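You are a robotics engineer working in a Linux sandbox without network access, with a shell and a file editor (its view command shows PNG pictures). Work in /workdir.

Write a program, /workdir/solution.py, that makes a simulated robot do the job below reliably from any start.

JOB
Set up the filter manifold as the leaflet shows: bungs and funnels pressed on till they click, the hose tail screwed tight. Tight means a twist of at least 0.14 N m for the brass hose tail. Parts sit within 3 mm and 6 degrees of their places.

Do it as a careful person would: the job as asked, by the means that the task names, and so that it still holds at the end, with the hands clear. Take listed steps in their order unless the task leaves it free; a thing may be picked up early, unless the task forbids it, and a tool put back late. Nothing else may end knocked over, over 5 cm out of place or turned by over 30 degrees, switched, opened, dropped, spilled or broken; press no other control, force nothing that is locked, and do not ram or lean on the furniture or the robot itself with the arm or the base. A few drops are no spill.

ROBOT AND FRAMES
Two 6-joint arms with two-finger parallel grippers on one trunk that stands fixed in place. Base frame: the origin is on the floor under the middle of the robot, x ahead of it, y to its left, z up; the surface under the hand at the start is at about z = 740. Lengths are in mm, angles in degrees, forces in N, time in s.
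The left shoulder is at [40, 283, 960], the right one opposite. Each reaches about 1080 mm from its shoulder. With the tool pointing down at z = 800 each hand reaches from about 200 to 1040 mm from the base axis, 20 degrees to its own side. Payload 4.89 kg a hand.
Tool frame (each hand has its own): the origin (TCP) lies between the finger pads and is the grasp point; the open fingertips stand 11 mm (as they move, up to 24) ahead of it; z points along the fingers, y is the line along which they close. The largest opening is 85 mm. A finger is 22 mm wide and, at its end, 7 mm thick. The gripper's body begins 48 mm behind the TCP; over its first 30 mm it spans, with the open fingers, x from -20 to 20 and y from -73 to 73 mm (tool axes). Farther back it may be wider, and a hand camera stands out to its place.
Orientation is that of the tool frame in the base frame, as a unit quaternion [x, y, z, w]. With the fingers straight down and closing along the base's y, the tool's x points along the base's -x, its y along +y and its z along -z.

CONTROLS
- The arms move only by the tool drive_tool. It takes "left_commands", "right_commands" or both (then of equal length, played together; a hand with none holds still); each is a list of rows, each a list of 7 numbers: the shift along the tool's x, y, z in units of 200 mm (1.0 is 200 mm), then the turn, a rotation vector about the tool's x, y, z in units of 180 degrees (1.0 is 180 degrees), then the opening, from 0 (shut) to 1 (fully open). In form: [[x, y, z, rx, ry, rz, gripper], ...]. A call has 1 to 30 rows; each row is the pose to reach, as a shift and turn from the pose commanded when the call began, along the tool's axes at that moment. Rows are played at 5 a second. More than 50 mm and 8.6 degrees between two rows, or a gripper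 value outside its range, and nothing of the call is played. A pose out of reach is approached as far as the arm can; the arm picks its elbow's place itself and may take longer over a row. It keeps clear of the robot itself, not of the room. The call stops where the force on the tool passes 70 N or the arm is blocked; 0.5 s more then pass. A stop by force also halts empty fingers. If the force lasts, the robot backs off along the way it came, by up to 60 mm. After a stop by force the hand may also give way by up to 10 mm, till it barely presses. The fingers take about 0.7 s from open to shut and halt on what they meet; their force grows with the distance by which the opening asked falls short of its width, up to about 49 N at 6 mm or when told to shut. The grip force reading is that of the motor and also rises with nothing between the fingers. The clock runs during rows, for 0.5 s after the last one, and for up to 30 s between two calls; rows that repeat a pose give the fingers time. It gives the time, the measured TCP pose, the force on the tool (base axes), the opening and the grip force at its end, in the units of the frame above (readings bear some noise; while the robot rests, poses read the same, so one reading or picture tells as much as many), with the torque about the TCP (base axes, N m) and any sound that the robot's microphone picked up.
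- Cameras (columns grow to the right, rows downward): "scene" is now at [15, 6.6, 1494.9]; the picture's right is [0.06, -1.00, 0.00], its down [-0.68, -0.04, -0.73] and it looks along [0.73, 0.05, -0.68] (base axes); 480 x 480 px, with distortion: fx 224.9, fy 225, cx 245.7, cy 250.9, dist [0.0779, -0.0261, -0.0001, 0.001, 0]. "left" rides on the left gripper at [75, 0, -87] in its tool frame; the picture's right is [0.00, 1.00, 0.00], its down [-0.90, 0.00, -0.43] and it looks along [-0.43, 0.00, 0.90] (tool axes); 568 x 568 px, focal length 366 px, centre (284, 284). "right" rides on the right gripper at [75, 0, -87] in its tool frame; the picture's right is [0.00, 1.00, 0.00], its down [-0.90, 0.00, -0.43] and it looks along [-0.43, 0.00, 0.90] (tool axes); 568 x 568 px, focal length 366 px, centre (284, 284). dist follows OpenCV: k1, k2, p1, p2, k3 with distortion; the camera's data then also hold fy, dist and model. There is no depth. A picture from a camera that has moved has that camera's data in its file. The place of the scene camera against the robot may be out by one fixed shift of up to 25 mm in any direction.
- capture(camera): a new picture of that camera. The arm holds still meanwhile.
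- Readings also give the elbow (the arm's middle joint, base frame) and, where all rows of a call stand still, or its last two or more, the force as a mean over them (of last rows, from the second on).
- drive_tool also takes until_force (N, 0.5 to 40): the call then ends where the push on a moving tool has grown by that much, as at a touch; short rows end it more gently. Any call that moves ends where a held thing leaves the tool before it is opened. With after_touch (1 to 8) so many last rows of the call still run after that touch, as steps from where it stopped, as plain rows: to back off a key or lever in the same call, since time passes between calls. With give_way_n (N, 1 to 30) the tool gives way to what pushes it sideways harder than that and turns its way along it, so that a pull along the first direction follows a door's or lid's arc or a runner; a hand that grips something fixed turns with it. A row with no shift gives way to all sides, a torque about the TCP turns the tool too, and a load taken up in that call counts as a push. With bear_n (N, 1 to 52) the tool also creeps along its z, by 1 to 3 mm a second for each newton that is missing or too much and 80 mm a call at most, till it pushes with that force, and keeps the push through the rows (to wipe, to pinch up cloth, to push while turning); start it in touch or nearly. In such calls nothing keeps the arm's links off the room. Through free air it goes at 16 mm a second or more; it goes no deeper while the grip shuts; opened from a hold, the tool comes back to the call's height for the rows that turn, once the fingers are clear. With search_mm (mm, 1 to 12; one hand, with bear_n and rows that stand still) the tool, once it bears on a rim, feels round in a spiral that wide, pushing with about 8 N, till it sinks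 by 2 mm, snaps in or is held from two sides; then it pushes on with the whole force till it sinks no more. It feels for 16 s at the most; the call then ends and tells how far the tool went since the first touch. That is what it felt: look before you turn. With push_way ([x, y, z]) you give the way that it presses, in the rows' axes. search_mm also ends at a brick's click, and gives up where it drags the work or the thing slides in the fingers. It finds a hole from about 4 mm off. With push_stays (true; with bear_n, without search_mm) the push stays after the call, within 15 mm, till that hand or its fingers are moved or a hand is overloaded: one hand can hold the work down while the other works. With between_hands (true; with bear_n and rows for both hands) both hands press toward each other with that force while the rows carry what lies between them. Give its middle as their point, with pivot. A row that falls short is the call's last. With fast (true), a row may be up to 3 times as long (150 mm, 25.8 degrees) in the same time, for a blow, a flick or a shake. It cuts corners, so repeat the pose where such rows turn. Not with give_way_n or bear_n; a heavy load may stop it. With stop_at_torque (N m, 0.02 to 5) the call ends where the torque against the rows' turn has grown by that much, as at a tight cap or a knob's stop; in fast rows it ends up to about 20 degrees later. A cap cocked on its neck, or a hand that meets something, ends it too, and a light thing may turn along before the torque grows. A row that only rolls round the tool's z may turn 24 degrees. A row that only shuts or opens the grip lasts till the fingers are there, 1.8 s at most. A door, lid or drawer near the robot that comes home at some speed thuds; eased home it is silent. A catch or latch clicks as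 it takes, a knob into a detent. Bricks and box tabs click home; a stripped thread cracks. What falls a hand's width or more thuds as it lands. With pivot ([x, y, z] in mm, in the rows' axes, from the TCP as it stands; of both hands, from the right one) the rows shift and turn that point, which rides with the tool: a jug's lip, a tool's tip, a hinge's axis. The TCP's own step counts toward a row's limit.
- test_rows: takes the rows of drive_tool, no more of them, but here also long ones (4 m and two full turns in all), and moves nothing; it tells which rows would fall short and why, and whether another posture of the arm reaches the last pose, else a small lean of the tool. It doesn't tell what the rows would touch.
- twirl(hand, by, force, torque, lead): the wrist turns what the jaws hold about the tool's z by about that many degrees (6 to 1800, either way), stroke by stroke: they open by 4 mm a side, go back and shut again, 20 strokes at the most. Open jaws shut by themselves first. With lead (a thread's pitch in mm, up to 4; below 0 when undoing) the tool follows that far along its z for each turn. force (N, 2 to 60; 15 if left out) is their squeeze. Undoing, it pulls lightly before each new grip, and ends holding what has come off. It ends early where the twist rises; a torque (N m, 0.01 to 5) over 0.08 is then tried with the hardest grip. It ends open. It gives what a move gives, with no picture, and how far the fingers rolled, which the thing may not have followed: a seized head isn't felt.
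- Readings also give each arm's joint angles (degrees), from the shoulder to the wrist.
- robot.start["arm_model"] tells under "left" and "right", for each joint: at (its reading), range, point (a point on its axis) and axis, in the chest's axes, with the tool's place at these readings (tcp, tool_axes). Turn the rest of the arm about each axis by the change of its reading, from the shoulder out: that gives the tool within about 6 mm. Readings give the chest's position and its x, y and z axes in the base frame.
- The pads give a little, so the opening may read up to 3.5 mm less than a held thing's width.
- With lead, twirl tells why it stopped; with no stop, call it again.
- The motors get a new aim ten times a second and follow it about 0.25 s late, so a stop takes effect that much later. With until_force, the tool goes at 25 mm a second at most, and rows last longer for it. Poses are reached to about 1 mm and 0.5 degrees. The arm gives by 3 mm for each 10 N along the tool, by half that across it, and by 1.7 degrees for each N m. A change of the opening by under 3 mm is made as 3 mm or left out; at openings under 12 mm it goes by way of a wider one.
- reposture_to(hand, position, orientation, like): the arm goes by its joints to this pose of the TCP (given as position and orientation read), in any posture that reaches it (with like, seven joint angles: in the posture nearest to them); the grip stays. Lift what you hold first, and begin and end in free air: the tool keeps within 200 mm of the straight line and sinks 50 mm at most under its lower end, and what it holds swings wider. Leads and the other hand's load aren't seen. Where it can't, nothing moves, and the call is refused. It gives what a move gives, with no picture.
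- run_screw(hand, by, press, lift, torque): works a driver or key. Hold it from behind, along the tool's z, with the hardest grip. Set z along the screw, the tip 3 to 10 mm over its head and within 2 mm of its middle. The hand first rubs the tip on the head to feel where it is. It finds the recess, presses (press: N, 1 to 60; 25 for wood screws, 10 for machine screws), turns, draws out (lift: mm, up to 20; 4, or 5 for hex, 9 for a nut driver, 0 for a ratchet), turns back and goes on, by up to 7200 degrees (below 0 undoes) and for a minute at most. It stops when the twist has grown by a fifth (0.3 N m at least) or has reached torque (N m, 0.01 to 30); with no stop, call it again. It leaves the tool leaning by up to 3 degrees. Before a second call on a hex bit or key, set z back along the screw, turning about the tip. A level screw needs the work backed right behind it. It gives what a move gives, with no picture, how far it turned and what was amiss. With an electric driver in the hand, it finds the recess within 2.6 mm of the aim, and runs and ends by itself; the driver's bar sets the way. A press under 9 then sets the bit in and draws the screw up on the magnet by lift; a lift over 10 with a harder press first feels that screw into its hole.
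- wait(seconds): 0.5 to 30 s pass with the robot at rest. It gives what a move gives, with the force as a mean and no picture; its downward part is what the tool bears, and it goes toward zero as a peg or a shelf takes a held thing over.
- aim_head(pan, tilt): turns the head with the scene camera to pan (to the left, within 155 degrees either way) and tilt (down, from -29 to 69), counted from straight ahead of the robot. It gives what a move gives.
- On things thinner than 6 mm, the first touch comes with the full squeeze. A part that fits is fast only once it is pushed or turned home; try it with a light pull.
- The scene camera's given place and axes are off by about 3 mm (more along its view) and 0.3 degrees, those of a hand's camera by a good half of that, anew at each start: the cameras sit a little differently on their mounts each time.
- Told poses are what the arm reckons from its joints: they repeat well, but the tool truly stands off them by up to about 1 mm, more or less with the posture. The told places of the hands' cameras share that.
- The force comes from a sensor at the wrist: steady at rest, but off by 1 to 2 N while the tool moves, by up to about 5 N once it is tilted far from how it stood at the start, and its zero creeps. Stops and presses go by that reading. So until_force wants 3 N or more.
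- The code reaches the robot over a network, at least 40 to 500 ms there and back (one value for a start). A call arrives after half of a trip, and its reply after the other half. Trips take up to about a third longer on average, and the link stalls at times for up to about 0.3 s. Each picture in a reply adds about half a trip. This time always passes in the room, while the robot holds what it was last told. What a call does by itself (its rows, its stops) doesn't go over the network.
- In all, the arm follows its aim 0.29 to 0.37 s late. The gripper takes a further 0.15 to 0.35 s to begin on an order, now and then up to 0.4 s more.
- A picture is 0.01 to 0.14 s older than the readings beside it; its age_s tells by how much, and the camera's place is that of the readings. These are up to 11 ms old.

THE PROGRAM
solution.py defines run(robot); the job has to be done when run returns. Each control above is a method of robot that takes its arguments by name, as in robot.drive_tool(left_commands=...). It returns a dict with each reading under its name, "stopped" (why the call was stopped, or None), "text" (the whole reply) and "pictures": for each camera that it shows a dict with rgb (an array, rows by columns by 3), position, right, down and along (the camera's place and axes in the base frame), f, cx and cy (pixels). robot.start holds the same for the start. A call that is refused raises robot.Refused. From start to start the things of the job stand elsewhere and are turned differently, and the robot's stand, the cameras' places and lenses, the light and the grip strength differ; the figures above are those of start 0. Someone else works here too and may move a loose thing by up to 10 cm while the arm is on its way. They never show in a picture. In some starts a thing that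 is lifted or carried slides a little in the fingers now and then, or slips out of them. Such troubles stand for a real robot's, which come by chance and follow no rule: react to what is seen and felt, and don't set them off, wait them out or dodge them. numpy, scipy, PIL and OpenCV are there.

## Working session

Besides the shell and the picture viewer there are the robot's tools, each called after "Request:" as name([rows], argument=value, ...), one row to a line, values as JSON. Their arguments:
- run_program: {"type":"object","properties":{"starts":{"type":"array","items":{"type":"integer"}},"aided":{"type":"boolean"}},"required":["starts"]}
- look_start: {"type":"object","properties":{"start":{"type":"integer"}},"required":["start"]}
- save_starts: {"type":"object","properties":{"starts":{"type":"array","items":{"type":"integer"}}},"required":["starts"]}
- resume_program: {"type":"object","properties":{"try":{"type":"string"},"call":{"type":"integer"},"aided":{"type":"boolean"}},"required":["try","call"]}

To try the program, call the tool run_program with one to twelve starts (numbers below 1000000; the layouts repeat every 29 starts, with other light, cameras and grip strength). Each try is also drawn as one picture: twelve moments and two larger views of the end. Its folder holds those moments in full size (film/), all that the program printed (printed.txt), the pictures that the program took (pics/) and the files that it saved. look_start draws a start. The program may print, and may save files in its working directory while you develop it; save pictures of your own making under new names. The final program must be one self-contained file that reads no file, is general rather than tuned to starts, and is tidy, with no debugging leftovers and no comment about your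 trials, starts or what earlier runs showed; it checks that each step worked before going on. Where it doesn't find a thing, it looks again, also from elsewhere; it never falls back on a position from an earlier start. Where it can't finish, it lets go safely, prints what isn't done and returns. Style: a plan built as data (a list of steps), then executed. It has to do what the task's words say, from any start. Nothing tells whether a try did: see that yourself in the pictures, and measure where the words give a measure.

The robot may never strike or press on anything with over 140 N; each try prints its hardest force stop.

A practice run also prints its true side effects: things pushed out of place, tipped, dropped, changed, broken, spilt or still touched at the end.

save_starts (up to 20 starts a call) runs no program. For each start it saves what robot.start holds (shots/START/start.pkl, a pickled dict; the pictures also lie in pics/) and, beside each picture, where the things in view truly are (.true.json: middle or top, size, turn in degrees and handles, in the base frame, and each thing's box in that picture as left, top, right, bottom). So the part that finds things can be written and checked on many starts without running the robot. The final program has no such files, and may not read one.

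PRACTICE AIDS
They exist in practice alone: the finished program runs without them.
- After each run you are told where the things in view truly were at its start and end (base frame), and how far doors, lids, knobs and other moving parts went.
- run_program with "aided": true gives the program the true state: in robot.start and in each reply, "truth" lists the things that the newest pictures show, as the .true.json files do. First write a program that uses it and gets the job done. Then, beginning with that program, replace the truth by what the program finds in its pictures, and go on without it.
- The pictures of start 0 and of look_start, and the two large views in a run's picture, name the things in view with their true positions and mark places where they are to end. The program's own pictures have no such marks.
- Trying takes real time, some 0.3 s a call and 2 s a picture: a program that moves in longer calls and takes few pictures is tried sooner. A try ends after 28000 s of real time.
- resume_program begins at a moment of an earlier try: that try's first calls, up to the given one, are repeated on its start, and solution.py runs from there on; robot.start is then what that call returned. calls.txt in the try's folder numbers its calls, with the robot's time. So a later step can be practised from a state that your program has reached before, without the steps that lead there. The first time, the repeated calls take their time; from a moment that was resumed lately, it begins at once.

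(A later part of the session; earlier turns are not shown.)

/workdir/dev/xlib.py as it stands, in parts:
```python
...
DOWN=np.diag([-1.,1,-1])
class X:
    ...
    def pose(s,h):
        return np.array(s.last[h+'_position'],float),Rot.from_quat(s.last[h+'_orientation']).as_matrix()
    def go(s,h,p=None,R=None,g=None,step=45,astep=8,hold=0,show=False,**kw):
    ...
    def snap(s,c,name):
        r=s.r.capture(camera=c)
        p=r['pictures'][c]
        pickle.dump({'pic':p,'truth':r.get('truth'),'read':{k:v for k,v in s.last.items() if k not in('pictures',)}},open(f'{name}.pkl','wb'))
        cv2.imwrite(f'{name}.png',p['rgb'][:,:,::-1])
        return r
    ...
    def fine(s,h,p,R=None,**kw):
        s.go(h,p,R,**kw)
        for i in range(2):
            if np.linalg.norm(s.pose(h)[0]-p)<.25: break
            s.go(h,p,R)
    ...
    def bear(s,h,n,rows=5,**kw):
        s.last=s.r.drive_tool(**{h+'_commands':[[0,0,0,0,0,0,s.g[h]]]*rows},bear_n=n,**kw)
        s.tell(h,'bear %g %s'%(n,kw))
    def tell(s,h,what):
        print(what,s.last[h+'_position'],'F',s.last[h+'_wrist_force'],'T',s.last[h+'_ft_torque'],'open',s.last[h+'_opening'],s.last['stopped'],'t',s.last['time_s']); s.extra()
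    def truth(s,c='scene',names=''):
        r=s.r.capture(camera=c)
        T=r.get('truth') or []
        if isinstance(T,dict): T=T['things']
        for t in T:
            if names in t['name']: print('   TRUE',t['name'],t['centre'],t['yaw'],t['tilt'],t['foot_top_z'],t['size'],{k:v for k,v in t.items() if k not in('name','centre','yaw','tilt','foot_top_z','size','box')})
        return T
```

```bash
cd /workdir; cat > dev/e8.py <<'E'
def run(robot):
    x=X(robot); h='right'
    f=[590,-70]
    x.go(h,[f[0],f[1],800],DOWN,g=40); x.snap(h,'t_stand')
    x.fine(h,[f[0],f[1],766]); x.go(h,g=0); x.snap(h,'t_held2'); x.go(h,[f[0],f[1],850])
    c=[700,-45]
    x.go(h,[*c,850],DOWN); x.fine(h,[*c,835]); x.snap(h,'t_above')
    x.go(h,[*c,805],until_force=3); x.truth(h,'tail'); x.bear(h,6); x.snap(h,'t_on'); x.truth(h,'tail')
    for i in range(2):
        x.last=robot.twirl(hand=h,by=180,lead=1.25,force=20,torque=0.2); x.tell(h,'twirl'); x.truth(h,'tail')
    for i in range(4):
        x.last=robot.twirl(hand=h,by=720,lead=1.25,force=20,torque=0.2); x.tell(h,'twirl'); x.truth(h,'tail')
    print(x.last['text'])
    x.snap(h,'t_end')
E
cat dev/xlib.py dev/e8.py > solution.py
```

```text
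(no output)
```

Request:
resume_program(try="010_start4", call=30, aided=true)

```text
start 4: the program ran to its end; ended at 185 s after 31 calls; force stops 0; side effects: none; picture: runs/011_start4/film.png
truly, at the start (base frame, mm): steel manifold middle [700.0, 122.0, 779.0], turned -90.0 degrees; blue filter base middle [502.0, 315.0, 765.0], turned -108.0 degrees; white support disc middle [615.0, 445.0, 776.0], turned -90.0 degrees; funnel lid middle [753.0, -300.0, 753.0], turned -93.0 degrees; blue filter base middle [612.0, 567.0, 765.0], turned -89.0 degrees; white support disc middle [690.0, 445.0, 776.0], turned -90.0 degrees; funnel lid middle [980.0, -206.0, 753.0], turned 90.0 degrees; blue filter base middle [778.0, 546.0, 765.0], turned -112.0 degrees; white support disc middle [765.0, 445.0, 776.0], turned -90.0 degrees; funnel lid middle [853.0, 84.0, 753.0], turned 32.0 degrees; red bung middle [575.0, 301.0, 753.0], turned 7.0 degrees; amber funnel middle [591.0, -276.0, 767.0], turned -22.0 degrees; red bung middle [810.0, 167.0, 753.0], turned 112.0 degrees; amber funnel middle [760.0, -135.0, 767.0], turned -70.0 degrees; red bung middle [845.0, 290.0, 753.0], turned 65.0 degrees; amber funnel middle [583.0, 225.0, 767.0], turned -165.0 degrees
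truly, at the end (base frame, mm): steel manifold middle [700.0, 123.0, 779.0], turned -90.0 degrees; blue filter base middle [502.0, 315.0, 765.0], turned -108.0 degrees; white support disc middle [615.0, 445.0, 776.0], turned -90.0 degrees; funnel lid middle [753.0, -300.0, 753.0], turned -93.0 degrees; blue filter base middle [612.0, 567.0, 765.0], turned -89.0 degrees; white support disc middle [690.0, 445.0, 776.0], turned -90.0 degrees; blue filter base middle [778.0, 546.0, 765.0], turned -112.0 degrees; white support disc middle [765.0, 445.0, 776.0], turned -90.0 degrees; funnel lid middle [853.0, 84.0, 753.0], turned 32.0 degrees; red bung middle [575.0, 301.0, 753.0], turned 7.0 degrees; amber funnel middle [591.0, -276.0, 767.0], turned -22.0 degrees; red bung middle [810.0, 167.0, 753.0], turned 112.0 degrees; amber funnel middle [760.0, -135.0, 767.0], turned -70.0 degrees; red bung middle [845.0, 290.0, 753.0], turned 65.0 degrees; amber funnel middle [583.0, 225.0, 767.0], turned -165.0 degrees; brass hose tail middle [700.0, -45.0, 808.0], turned 119.0 degrees
force on the tool changed by as muc t 48.9
bear 6 {} [700.1, -45.2, 818.0] F [-1.6, -1.2, 3.9] T [-0.1, 0.07, -0.02] open 22.4 None t 50.7
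twirl [699.3, -45.1, 817.7] F [-0.2, 0.4, 0.6] T [-0.05, -0.02, 0.01] open 34.4 None t 68.9
   TEXT: ['fingers rolled: 180.0', 'strokes: 3'] ['fingers rolled', 'strokes']
twirl [699.8, -45.1, 817.0] F [0.1, -0.3, 0.3] T [0.04, 0.01, 0.0] open 34.4 None t 87.3
   TEXT: ['fingers rolled: 180.0', 'strokes: 3'] ['fingers rolled', 'strokes']
twirl [699.5, -45.2, 814.8] F [-0.2, 0.0, 0.7] T [0.0, -0.01, 0.0] open 34.4 the twist at the wrist rose to the torque asked for t 147.4
   TEXT: ['fingers rolled: 671.0', 'strokes: 7', 'stopped: the twist at the wrist rose to the torque asked for'] ['fingers rolled', 'strokes']
twirl [699.5, -45.1, 814.9] F [-0.3, 0.2, -0.4] T [-0.05, -0.04, -0.01] open 34.4 the twist at the wrist rose to the torque asked for t 159.7
   TEXT: ['fingers rolled: 0.0', 'strokes: 2', 'stopped: the twist at the wrist rose to the torque asked for'] ['fingers rolled', 'strokes']
twirl [699.5, -45.1, 815.1] F [-0.1, 0.2, 0.3] T [-0.03, -0.01, -0.01] open 34.4 the twist at the wrist rose to the torque asked for t 172.3
   TEXT: ['fingers rolled: 0.0', 'strokes: 2', 'stopped: the twist at the wrist rose to the torque asked for'] ['fingers rolled', 'strokes']
twirl [699.5, -45.1, 815.2] F [-0.2, 0.4, 0.3] T [-0.07, -0.02, 0.0] open 34.8 the twist at the wrist rose to the torque asked for t 184.5
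   TEXT: ['fingers rolled: 0.0', 'strokes: 2', 'stopped: the twist at the wrist rose to the torque asked for'] ['fingers rolled', 'strokes']
time_s: 184.5
left_position: [500.3, 499.9, 1049.5]
left_orientation: [0.0, 1.0, 0.0, 0.0]
left_wrist_force: [-0.4, 0.0, -0.2]
left_mean force: [-0.16, -0.06, 0.01]
left_ft_torque: [-0.02, -0.07, 0.01]
left_opening: 85.2
left_grasp_force: 0.0
left_joint angles: [-27.7, -7.4, 0.0, 110.6, 103.2, 90.0, -27.7]
left_elbow: [15.2, 388.0, 1381.0]
right_position: [699.5, -45.1, 815.2]
right_orientation: [0.006, 1.0, 0.0, 0.007]
right_wrist_force: [-0.2, 0.4, 0.3]
right_mean force: [-0.28, 0.4, 0.29]
right_ft_torque: [-0.07, -0.02, 0.0]
right_opening: 34.8
right_grasp_force: 0.0
right_joint angles: [20.1, 44.0, 0.0, 78.4, 123.1, 90.3, 20.8]
right_elbow: [335.0, -312.0, 1266.0]
chest position: [0.1, -0.0, 960.1]
chest axes: [[1.0, 0.0, 0.0], [0.0, 1.0, 0.0], [0.0, 0.0, 1.0]]
head pan, tilt: [11.4, 56.0]
fingers rolled: 0.0
strokes: 2
stopped: the twist at the wrist rose to the torque asked for
```

```bash
cd /workdir/runs/011_start4; head -22 printed.txt | cut -c1-200; python3 -c "
import cv2,numpy as np
ims=[cv2.imread(n+'.png')[::-1,::-1] for n in ['../010_start4/t_pre','../010_start4/t_held','../010_start4/t_up','t_stand','t_held2','t_above','t_on','t_end','../010_start4/t_stand']]
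ims=[cv2.resize(i[100:400,134:434],(568,568),interpolation=cv2.INTER_CUBIC) for i in ims]
cv2.imwrite('/workdir/tmp/m.png',np.vstack([np.hstack(ims[i:i+3]) for i in (0,3,6)]))"
```

```text
go right [590. -70. 800.] err [-0.4 -0.7 -0.2] 0.3 F [-0.6, -0.4, 0.4] T [0.05, -0.08, 0.0] open 40.8 0.1 None t 37.9
go right [590. -70. 766.] err [0.2 0.5 0.3] 0.1 F [-0.5, -0.4, -0.1] T [0.06, -0.07, 0.01] open 40.8 0.0 None t 38.9
go right [590. -70. 766.] err [0.3 0.1 0.5] 0.1 F [-0.4, -0.2, 0.1] T [0.03, -0.06, 0.0] open 40.8 0.1 None t 39.8
go right [590. -70. 766.] err [ 0.2  0.2 -0.9] 0.0 F [-0.5, 0.2, 0.3] T [-0.04, -0.05, 0.0] open 40.8 0.0 None t 40.7
go right [590.2 -69.8 765.1] err [0.  0.  0.1] 0.0 F [-0.4, 0.0, 0.2] T [-0.04, -0.06, -0.01] open 22.4 54.7 None t 42.1
go right [590. -70. 850.] err [-0.3 -0.9  1. ] 0.0 F [-0.2, 0.0, -1.0] T [-0.02, -0.02, 0.0] open 22.4 54.4 None t 43.4
go right [700. -45. 850.] err [ 0.  -0.2 -0.7] 0.5 F [0.0, 0.4, 0.3] T [-0.08, 0.01, 0.0] open 22.4 54.4 None t 44.6
go right [700. -45. 835.] err [ 0.  -0.1  0.8] 0.1 F [-0.5, 0.2, -0.3] T [-0.02, -0.04, -0.01] open 22.4 54.6 None t 45.5
go right [700. -45. 835.] err [-0.1 -0.3 -0.5] 0.0 F [-0.1, -0.3, 0.0] T [0.03, -0.01, 0.01] open 22.4 55.1 None t 46.4
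go right [700. -45. 835.] err [-0.3  0.5  0.2] 0.0 F [-0.7, -0.3, -0.1] T [0.02, -0.1, 0.0] open 22.4 54.0 None t 47.3
go right [700. -45. 805.] err [ 0.2 -0.1 14.7] 0.0 F [-2.5, -2.2, -1.1] T [-0.06, -0.02, 0.0] open 22.4 55.1 stopped in row 1 (right hand): the force on the tool changed by as muc t 48.9
bear 6 {} [700.1, -45.2, 818.0] F [-1.6, -1.2, 3.9] T [-0.1, 0.07, -0.02] open 22.4 None t 50.7
twirl [699.3, -45.1, 817.7] F [-0.2, 0.4, 0.6] T [-0.05, -0.02, 0.01] open 34.4 None t 68.9
   TEXT: ['fingers rolled: 180.0', 'strokes: 3'] ['fingers rolled', 'strokes']
twirl [699.8, -45.1, 817.0] F [0.1, -0.3, 0.3] T [0.04, 0.01, 0.0] open 34.4 None t 87.3
   TEXT: ['fingers rolled: 180.0', 'strokes: 3'] ['fingers rolled', 'strokes']
twirl [699.5, -45.2, 814.8] F [-0.2, 0.0, 0.7] T [0.0, -0.01, 0.0] open 34.4 the twist at the wrist rose to the torque asked for t 147.4
   TEXT: ['fingers rolled: 671.0', 'strokes: 7', 'stopped: the twist at the wrist rose to the torque asked for'] ['fingers rolled', 'strokes']
twirl [699.5, -45.1, 814.9] F [-0.3, 0.2, -0.4] T [-0.05, -0.04, -0.01] open 34.4 the twist at the wrist rose to the torque asked for t 159.7
   TEXT: ['fingers rolled: 0.0', 'strokes: 2', 'stopped: the twist at the wrist rose to the torque asked for'] ['fingers rolled', 'strokes']
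twirl [699.5, -45.1, 815.1] F [-0.1, 0.2, 0.3] T [-0.03, -0.01, -0.01] open 34.4 the twist at the wrist rose to the torque asked for t 172.3
   TEXT: ['fingers rolled: 0.0', 'strokes: 2', 'stopped: the twist at the wrist rose to the torque asked for'] ['fingers rolled', 'strokes']
```

View /workdir/tmp/m.png

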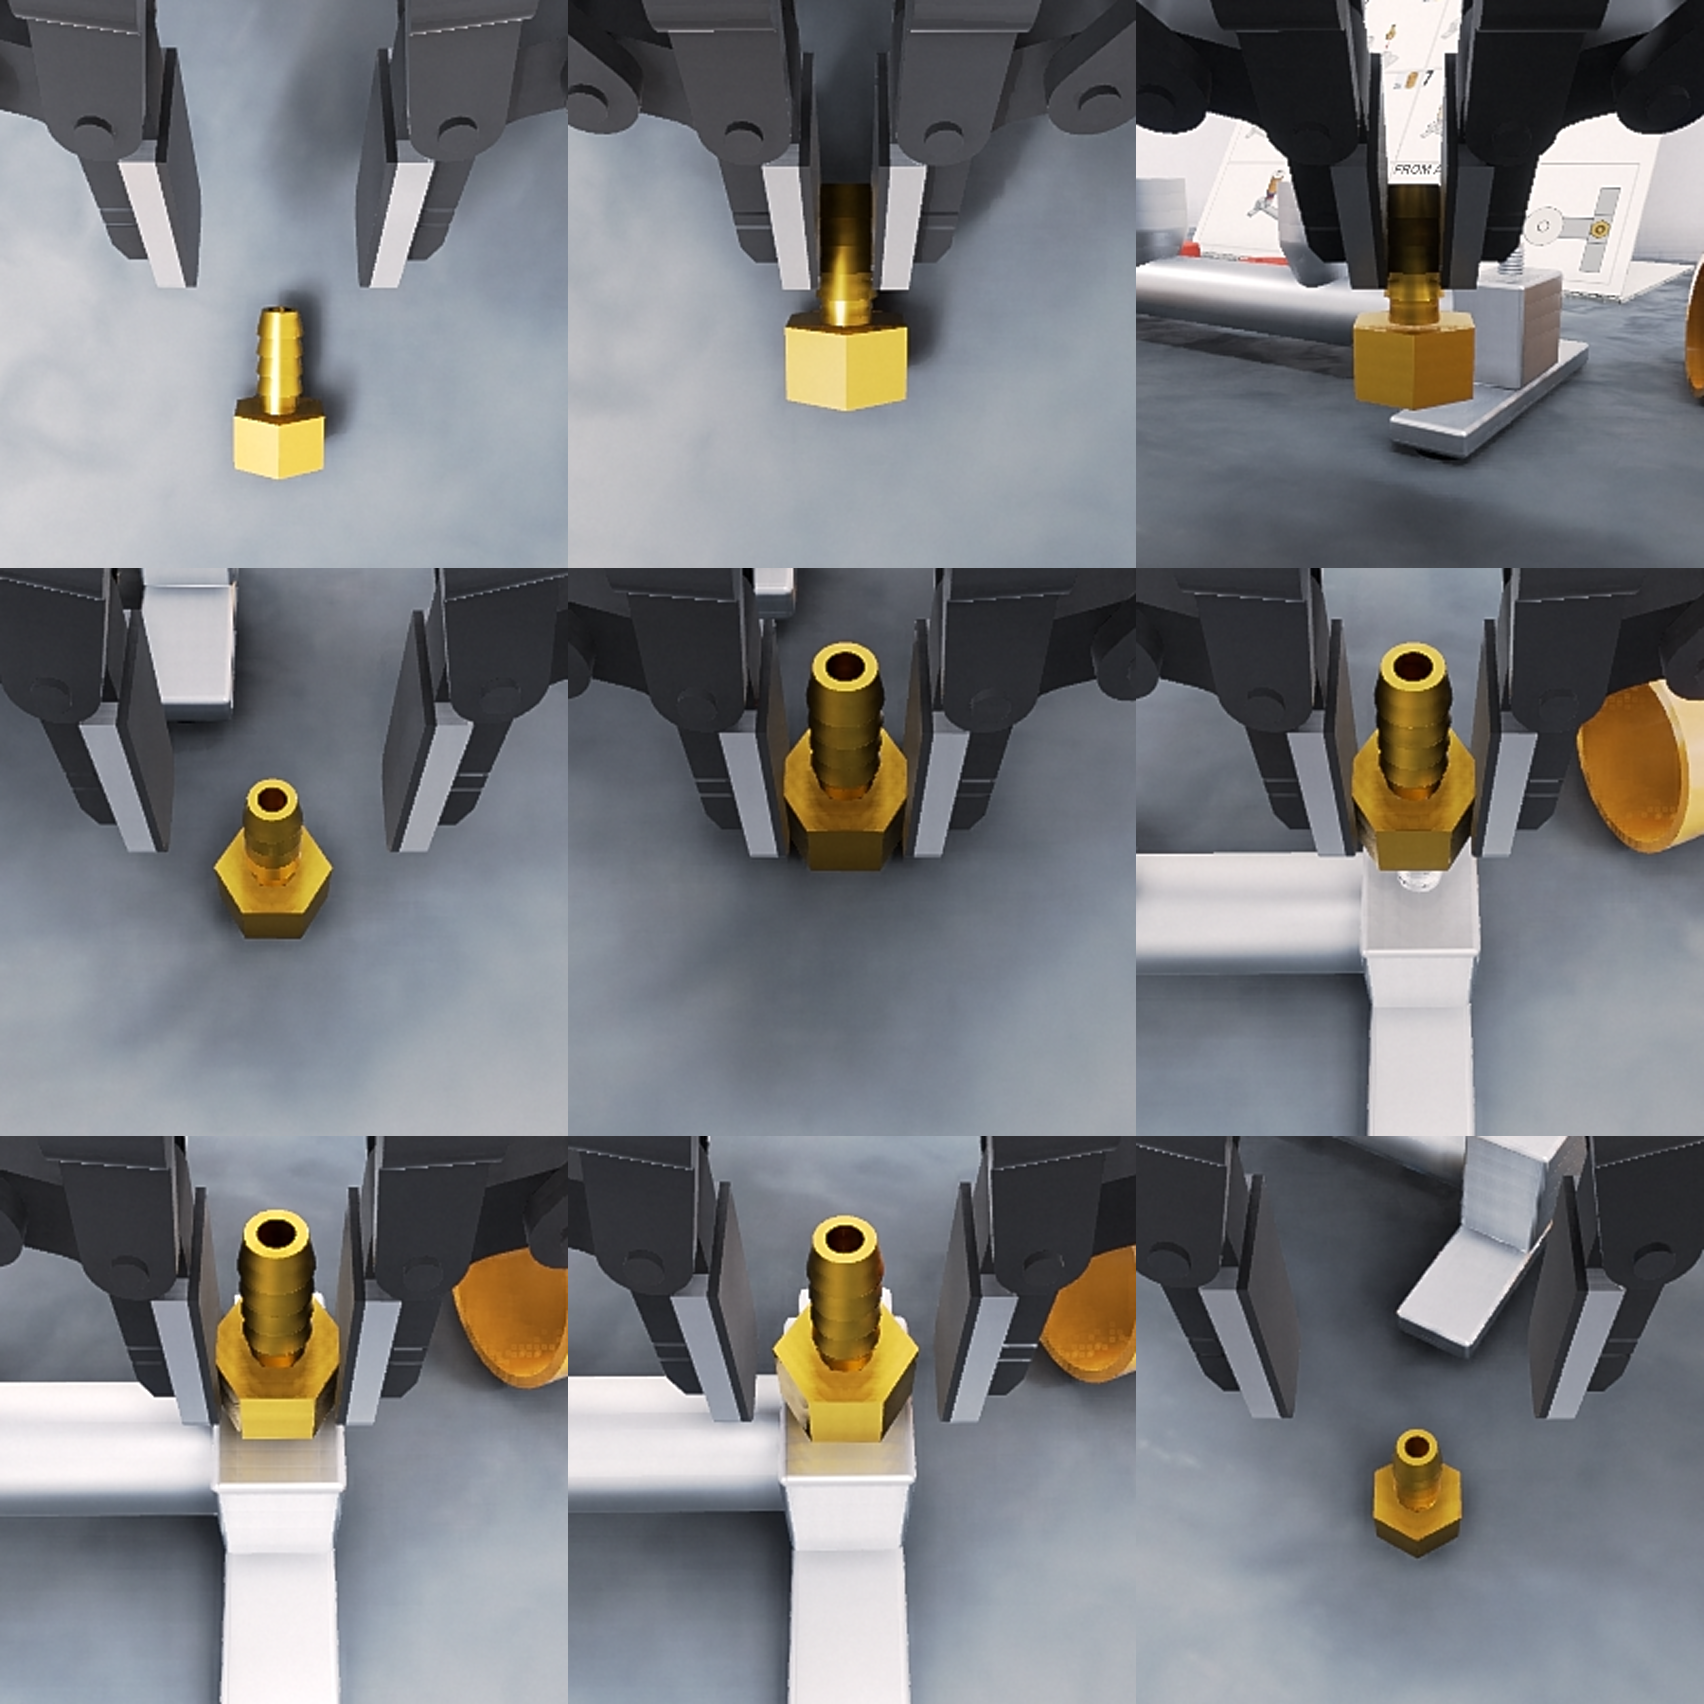

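```bash
cd /workdir; tail -1 runs/011_start4/calls.txt; cat > dev/e9.py <<'E'
def run(robot):
    x=X(robot); h='right'
    x.go(h,g=0)
    for k in range(26):
        x.last=robot.drive_tool(right_commands=[[0,0,0,0,0,1.0/180,0]]*3)
        R=x.pose(h)[1]
        print('yaw',round(np.degrees(np.arctan2(-R[1,0],-R[0,0])),2),x.last['right_ft_torque'],x.last['right_wrist_force'],x.last['right_opening'],x.last.get('heard'),x.last['stopped'])
    x.go(h,g=40)
    x.go(h,[699.5,-45,830]); x.snap(h,'t'); x.truth(h,'')
    x.go(h,[699.5,-45,814.5])
    for t in (0.3,0.45,0.6,0.9,1.3):
        x.last=robot.twirl(hand=h,by=120,lead=1.5,force=20,torque=t); x.tell(h,'twirl %g'%t)
E
cat dev/xlib.py dev/e9.py > solution.py
```

```text
61 184.6 s capture
```

Request:
resume_program(try="011_start4", call=61, aided=true)

```text
start 4: the program ran to its end; ended at 297 s after 37 calls; force stops 0; side effects: none; picture: runs/012_start4/film.png
truly, at the start (base frame, mm): steel manifold middle [700.0, 122.0, 779.0], turned -90.0 degrees; blue filter base middle [502.0, 315.0, 765.0], turned -108.0 degrees; white support disc middle [615.0, 445.0, 776.0], turned -90.0 degrees; funnel lid middle [753.0, -300.0, 753.0], turned -93.0 degrees; blue filter base middle [612.0, 567.0, 765.0], turned -89.0 degrees; white support disc middle [690.0, 445.0, 776.0], turned -90.0 degrees; funnel lid middle [980.0, -206.0, 753.0], turned 90.0 degrees; blue filter base middle [778.0, 546.0, 765.0], turned -112.0 degrees; white support disc middle [765.0, 445.0, 776.0], turned -90.0 degrees; funnel lid middle [853.0, 84.0, 753.0], turned 32.0 degrees; red bung middle [575.0, 301.0, 753.0], turned 7.0 degrees; amber funnel middle [591.0, -276.0, 767.0], turned -22.0 degrees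; red bung middle [810.0, 167.0, 753.0], turned 112.0 degrees; amber funnel middle [760.0, -135.0, 767.0], turned -70.0 degrees; red bung middle [845.0, 290.0, 753.0], turned 65.0 degrees; amber funnel middle [583.0, 225.0, 767.0], turned -165.0 degrees
truly, at the end (base frame, mm): steel manifold middle [700.0, 123.0, 779.0], turned -90.0 degrees; blue filter base middle [502.0, 315.0, 765.0], turned -108.0 degrees; white support disc middle [615.0, 445.0, 776.0], turned -90.0 degrees; funnel lid middle [753.0, -300.0, 753.0], turned -93.0 degrees; blue filter base middle [612.0, 567.0, 765.0], turned -89.0 degrees; white support disc middle [690.0, 445.0, 776.0], turned -90.0 degrees; blue filter base middle [778.0, 546.0, 765.0], turned -112.0 degrees; white support disc middle [765.0, 445.0, 776.0], turned -90.0 degrees; funnel lid middle [853.0, 84.0, 753.0], turned 32.0 degrees; red bung middle [575.0, 301.0, 753.0], turned 7.0 degrees; amber funnel middle [591.0, -276.0, 767.0], turned -22.0 degrees; red bung middle [810.0, 167.0, 753.0], turned 112.0 degrees; amber funnel middle [760.0, -135.0, 767.0], turned -70.0 degrees; red bung middle [845.0, 290.0, 753.0], turned 65.0 degrees; amber funnel middle [583.0, 225.0, 767.0], turned -165.0 degrees; brass hose tail middle [700.0, -45.0, 808.0], turned 119.0 degrees
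   TRUE blue filter base [612.0, 567.0, 765.0] -89.0 0 [740.0, 790.0] [52.0, 52.0, 50.0] {}
   TRUE white support disc [690.0, 445.0, 776.0] -90.0 0 [771.0, 782.0] [42.0, 42.0, 11.0] {}
   TRUE blue filter base [778.0, 546.0, 765.0] -112.0 0 [740.0, 790.0] [52.0, 52.0, 50.0] {}
   TRUE white support disc [765.0, 445.0, 776.0] -90.0 0 [771.0, 782.0] [42.0, 42.0, 11.0] {}
   TRUE funnel lid [853.0, 84.0, 753.0] 32.0 0 [740.0, 766.0] [57.0, 57.0, 26.0] {}
   TRUE red bung [575.0, 301.0, 753.0] 7.0 0 [740.0, 766.0] [36.0, 36.0, 26.0] {}
   TRUE amber funnel [591.0, -276.0, 767.0] -22.0 88 [738.0, 796.0] [56.0, 56.0, 68.0] {}
   TRUE red bung [810.0, 167.0, 753.0] 112.0 0 [740.0, 766.0] [36.0, 36.0, 26.0] {}
   TRUE amber funnel [760.0, -135.0, 767.0] -70.0 88 [738.0, 796.0] [56.0, 56.0, 68.0] {}
   TRUE red bung [845.0, 290.0, 753.0] 65.0 0 [740.0, 766.0] [36.0, 36.0, 26.0] {}
   TRUE amber funnel [583.0, 225.0, 767.0] -165.0 88 [738.0, 796.0] [56.0, 56.0, 68.0] {}
   TRUE brass hose tail [700.0, -45.0, 808.0] 119.0 0 [788.0, 828.0] [26.0, 23.0, 40.0] {}
go right [699.5 -45.  814.5] err [-0.1 -0.4  0.3] 0.0 F [0.0, -0.2, 0.5] T [0.03, 0.02, 0.0] open 40.8 0.2 None t 223.0
twirl 0.3 [699.5, -44.9, 815.1] F [-0.5, 0.4, 0.7] T [-0.08, -0.04, 0.0] open 38.8 the twist at the wrist rose to the torque asked for t 236.0
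   TEXT: ['fingers rolled: 0.0', 'strokes: 2', 'stopped: the twist at the wrist rose to the torque asked for'] ['fingers rolled', 'strokes']
twirl 0.45 [699.4, -45.1, 815.3] F [-0.5, 0.1, 0.0] T [-0.02, -0.05, 0.01] open 38.8 the twist at the wrist rose to the torque asked for t 250.8
   TEXT: ['fingers rolled: 28.0', 'strokes: 2', 'stopped: the twist at the wrist rose to the torque asked for'] ['fingers rolled', 'strokes']
twirl 0.6 [699.3, -45.0, 815.3] F [0.1, 0.5, 0.5] T [-0.08, 0.03, 0.01] open 36.9 the twist at the wrist rose to the torque asked for t 263.7
   TEXT: ['fingers rolled: 0.0', 'strokes: 2', 'stopped: the twist at the wrist rose to the torque asked for'] ['fingers rolled', 'strokes']
twirl 0.9 [699.5, -44.6, 815.3] F [-0.4, -0.1, 0.3] T [0.01, -0.05, 0.0] open 37.6 the twist at the wrist rose to the torque asked for t 281.1
   TEXT: ['fingers rolled: 72.0', 'strokes: 2', 'stopped: the twist at the wrist rose to the torque asked for'] ['fingers rolled', 'strokes']
twirl 1.3 [699.9, -44.5, 815.2] F [0.2, -0.4, 0.5] T [0.05, 0.04, 0.01] open 34.4 None t 297.3
   TEXT: ['fingers rolled: 120.0', 'strokes: 2'] ['fingers rolled', 'strokes']
```

```bash
cd /workdir; ls; ls dev runs tmp; cat dev/xlib.py; cat dev/view.py; cat tmp/stat.py
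```

```text
dev
pics
runs
shots
solution.py
start0
tmp
dev:
e1.py
e2.py
e3.py
e4.py
e5.py
e6.py
e7.py
e8.py
e9.py
view.py
xlib.py

runs:
002_start1
004_start0
005_start0
006_start0
007_start4
008_start4
009_start4
010_start4
011_start4
012_start4

tmp:
a1.png
a2.png
a3.png
m.png
m2.png
m3.png
mont.py
stat.py
import numpy as np, cv2, json, pickle
from scipy.spatial.transform import Rotation as Rot
def Rz(a): return Rot.from_euler('z',a,degrees=True).as_matrix()
def Ry(a): return Rot.from_euler('y',a,degrees=True).as_matrix()
def Rx(a): return Rot.from_euler('x',a,degrees=True).as_matrix()
DOWN=np.diag([-1.,1,-1])
class X:
    def __init__(s,robot):
        s.r=robot; s.last=robot.start; s.g={h:min(1,robot.start[h+'_opening']/85) for h in('left','right')}; s.n=0
    def pose(s,h):
        return np.array(s.last[h+'_position'],float),Rot.from_quat(s.last[h+'_orientation']).as_matrix()
    def go(s,h,p=None,R=None,g=None,step=45,astep=8,hold=0,show=False,**kw):
        p0,R0=s.pose(h)
        p=p0 if p is None else np.array(p,float); R=R0 if R is None else R
        if g is not None: s.g[h]=g/85
        d=R0.T@(p-p0); rv=Rot.from_matrix(R0.T@R).as_rotvec(degrees=True)
        n=max(1,int(np.ceil(max(np.linalg.norm(d)/step,np.linalg.norm(rv)/astep))))
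        if n+hold>30:
            s.go(h,(p0+p)/2,R0@Rot.from_rotvec(rv/2,degrees=True).as_matrix(),step=step,astep=astep)
            return s.go(h,p,R,step=step,astep=astep,hold=hold,show=show,**kw)
        rows=[[*(d*k/n/200),*(rv*k/n/180),s.g[h]] for k in range(1,n+1)]
        rows+=[rows[-1]]*hold
        s.last=s.r.drive_tool(**{h+'_commands':[[float(v) for v in r] for r in rows]},**kw)
        p1,R1=s.pose(h)
        print('go',h,p.round(1),'err',(p1-p).round(1),np.degrees(Rot.from_matrix(R.T@R1).magnitude()).round(1),'F',s.last[h+'_wrist_force'],'T',s.last[h+'_ft_torque'],'open',s.last[h+'_opening'],s.last[h+'_grasp_force'],str(s.last['stopped'])[:70],'t',s.last['time_s'])
        s.extra()
        if show: print(s.last['text'])
        return s.last
    def snap(s,c,name):
        r=s.r.capture(camera=c)
        p=r['pictures'][c]
        pickle.dump({'pic':p,'truth':r.get('truth'),'read':{k:v for k,v in s.last.items() if k not in('pictures',)}},open(f'{name}.pkl','wb'))
        cv2.imwrite(f'{name}.png',p['rgb'][:,:,::-1])
        return r
    def campose(s,at,along,dist,down_hint):
        a=np.array(along,float);a/=np.linalg.norm(a)
        d=np.array(down_hint,float);d-=a*(d@a);d/=np.linalg.norm(d)
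        r=np.cross(d,a)
        C=np.array([[0,1,0],[-.9035,0,-.4285],[-.4285,0,.9035]]).T
        R=np.array([r,d,a]).T@C.T
        c=np.array(at,float)-a*dist
        return c-R@np.array([75,0,-87.]),R
    def fine(s,h,p,R=None,**kw):
        s.go(h,p,R,**kw)
        for i in range(2):
            if np.linalg.norm(s.pose(h)[0]-p)<.25: break
            s.go(h,p,R)
    def extra(s):
        t=s.last['text'].split('\n')
        keys=('time_s','chest','head pan','left joints','right joints','stopped in')+tuple(h+k for h in('left_','right_') for k in('position','orientation','wrist_force','ft_torque','opening','grasp_force','joint angles','elbow','mean force'))
        e=[l for l in t if not l.startswith(keys)]
        if e: print('   TEXT:',e,[k for k in s.last if k not in('text','pictures','stopped','truth') and not k.startswith(keys)])
    def bear(s,h,n,rows=5,**kw):
        s.last=s.r.drive_tool(**{h+'_commands':[[0,0,0,0,0,0,s.g[h]]]*rows},bear_n=n,**kw)
        s.tell(h,'bear %g %s'%(n,kw))
    def tell(s,h,what):
        print(what,s.last[h+'_position'],'F',s.last[h+'_wrist_force'],'T',s.last[h+'_ft_torque'],'open',s.last[h+'_opening'],s.last['stopped'],'t',s.last['time_s']); s.extra()
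    def truth(s,c='scene',names=''):
        r=s.r.capture(camera=c)
        T=r.get('truth') or []
        if isinstance(T,dict): T=T['things']
        for t in T:
            if names in t['name']: print('   TRUE',t['name'],t['centre'],t['yaw'],t['tilt'],t['foot_top_z'],t['size'],{k:v for k,v in t.items() if k not in('name','centre','yaw','tilt','foot_top_z','size','box')})
        return T
import numpy as np, cv2, pickle
def proj(p,P):
    d=np.asarray(P,float)-p['position']
    z=d@p['along']
    return np.stack([p['f']*(d@p['right'])/z+p['cx'],p['f']*(d@p['down'])/z+p['cy']],-1)
def rect(p,o,u,v,ru,rv,s=10,grid=5,gain=1):
    a=np.arange(ru[0],ru[1],1/s);b=np.arange(rv[1],rv[0],-1/s)
    A,B=np.meshgrid(a,b)
    P=np.array(o)+A[...,None]*np.array(u)+B[...,None]*np.array(v)
    q=proj(p,P).astype(np.float32)-0.5
    im=cv2.remap(np.ascontiguousarray(p['rgb'][:,:,::-1]),q[...,0],q[...,1],cv2.INTER_CUBIC)
    im=(255*(im/255.)**(1/gain)).astype(np.uint8)
    ov=im.copy()
    for x in range(int(np.ceil(ru[0]/grid))*grid,int(ru[1]),grid):
        c=int((x-ru[0])*s);cv2.line(ov,(c,0),(c,im.shape[0]),(0,255,0) if x%10==0 else (0,140,0),1)
    for y in range(int(np.ceil(rv[0]/grid))*grid,int(rv[1]),grid):
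        c=int((rv[1]-y)*s);cv2.line(ov,(0,c),(im.shape[1],c),(0,255,0) if y%10==0 else (0,140,0),1)
    im=cv2.addWeighted(im,.7,ov,.3,0)
    for x in range(int(np.ceil(ru[0]/10))*10,int(ru[1]),10): cv2.putText(im,str(x),(int((x-ru[0])*s),12),0,.4,(255,0,255),1)
    for y in range(int(np.ceil(rv[0]/10))*10,int(rv[1]),10): cv2.putText(im,str(y),(0,int((rv[1]-y)*s)),0,.4,(255,0,255),1)
    return im
import json,glob,numpy as np,pickle
for s in range(29):
    T={}
    for f in glob.glob(f'shots/{s}/pics/*.true.json'):
        for t in json.load(open(f))['things']:
            T[(t['name'],tuple(t['centre']))]=t
    d=pickle.load(open(f'shots/{s}/start.pkl','rb'))
    print(s,d['left_position'],d['right_position'],d['head pan, tilt'], d['chest position'])
    names=sorted(set(k[0] for k in T))
    for n in names:
        print('   ',n[:14],[ (int(t['centre'][0]),int(t['centre'][1]),int(t['centre'][2]))+((int(t['yaw']),t['tilt']) if n in('amber funnel','steel manifold') or 'brass' in n or t['tilt'] else ()) for k,t in T.items() if k[0]==n], set(tuple(t['size']) for k,t in T.items() if k[0]==n) if s<3 else '')
```

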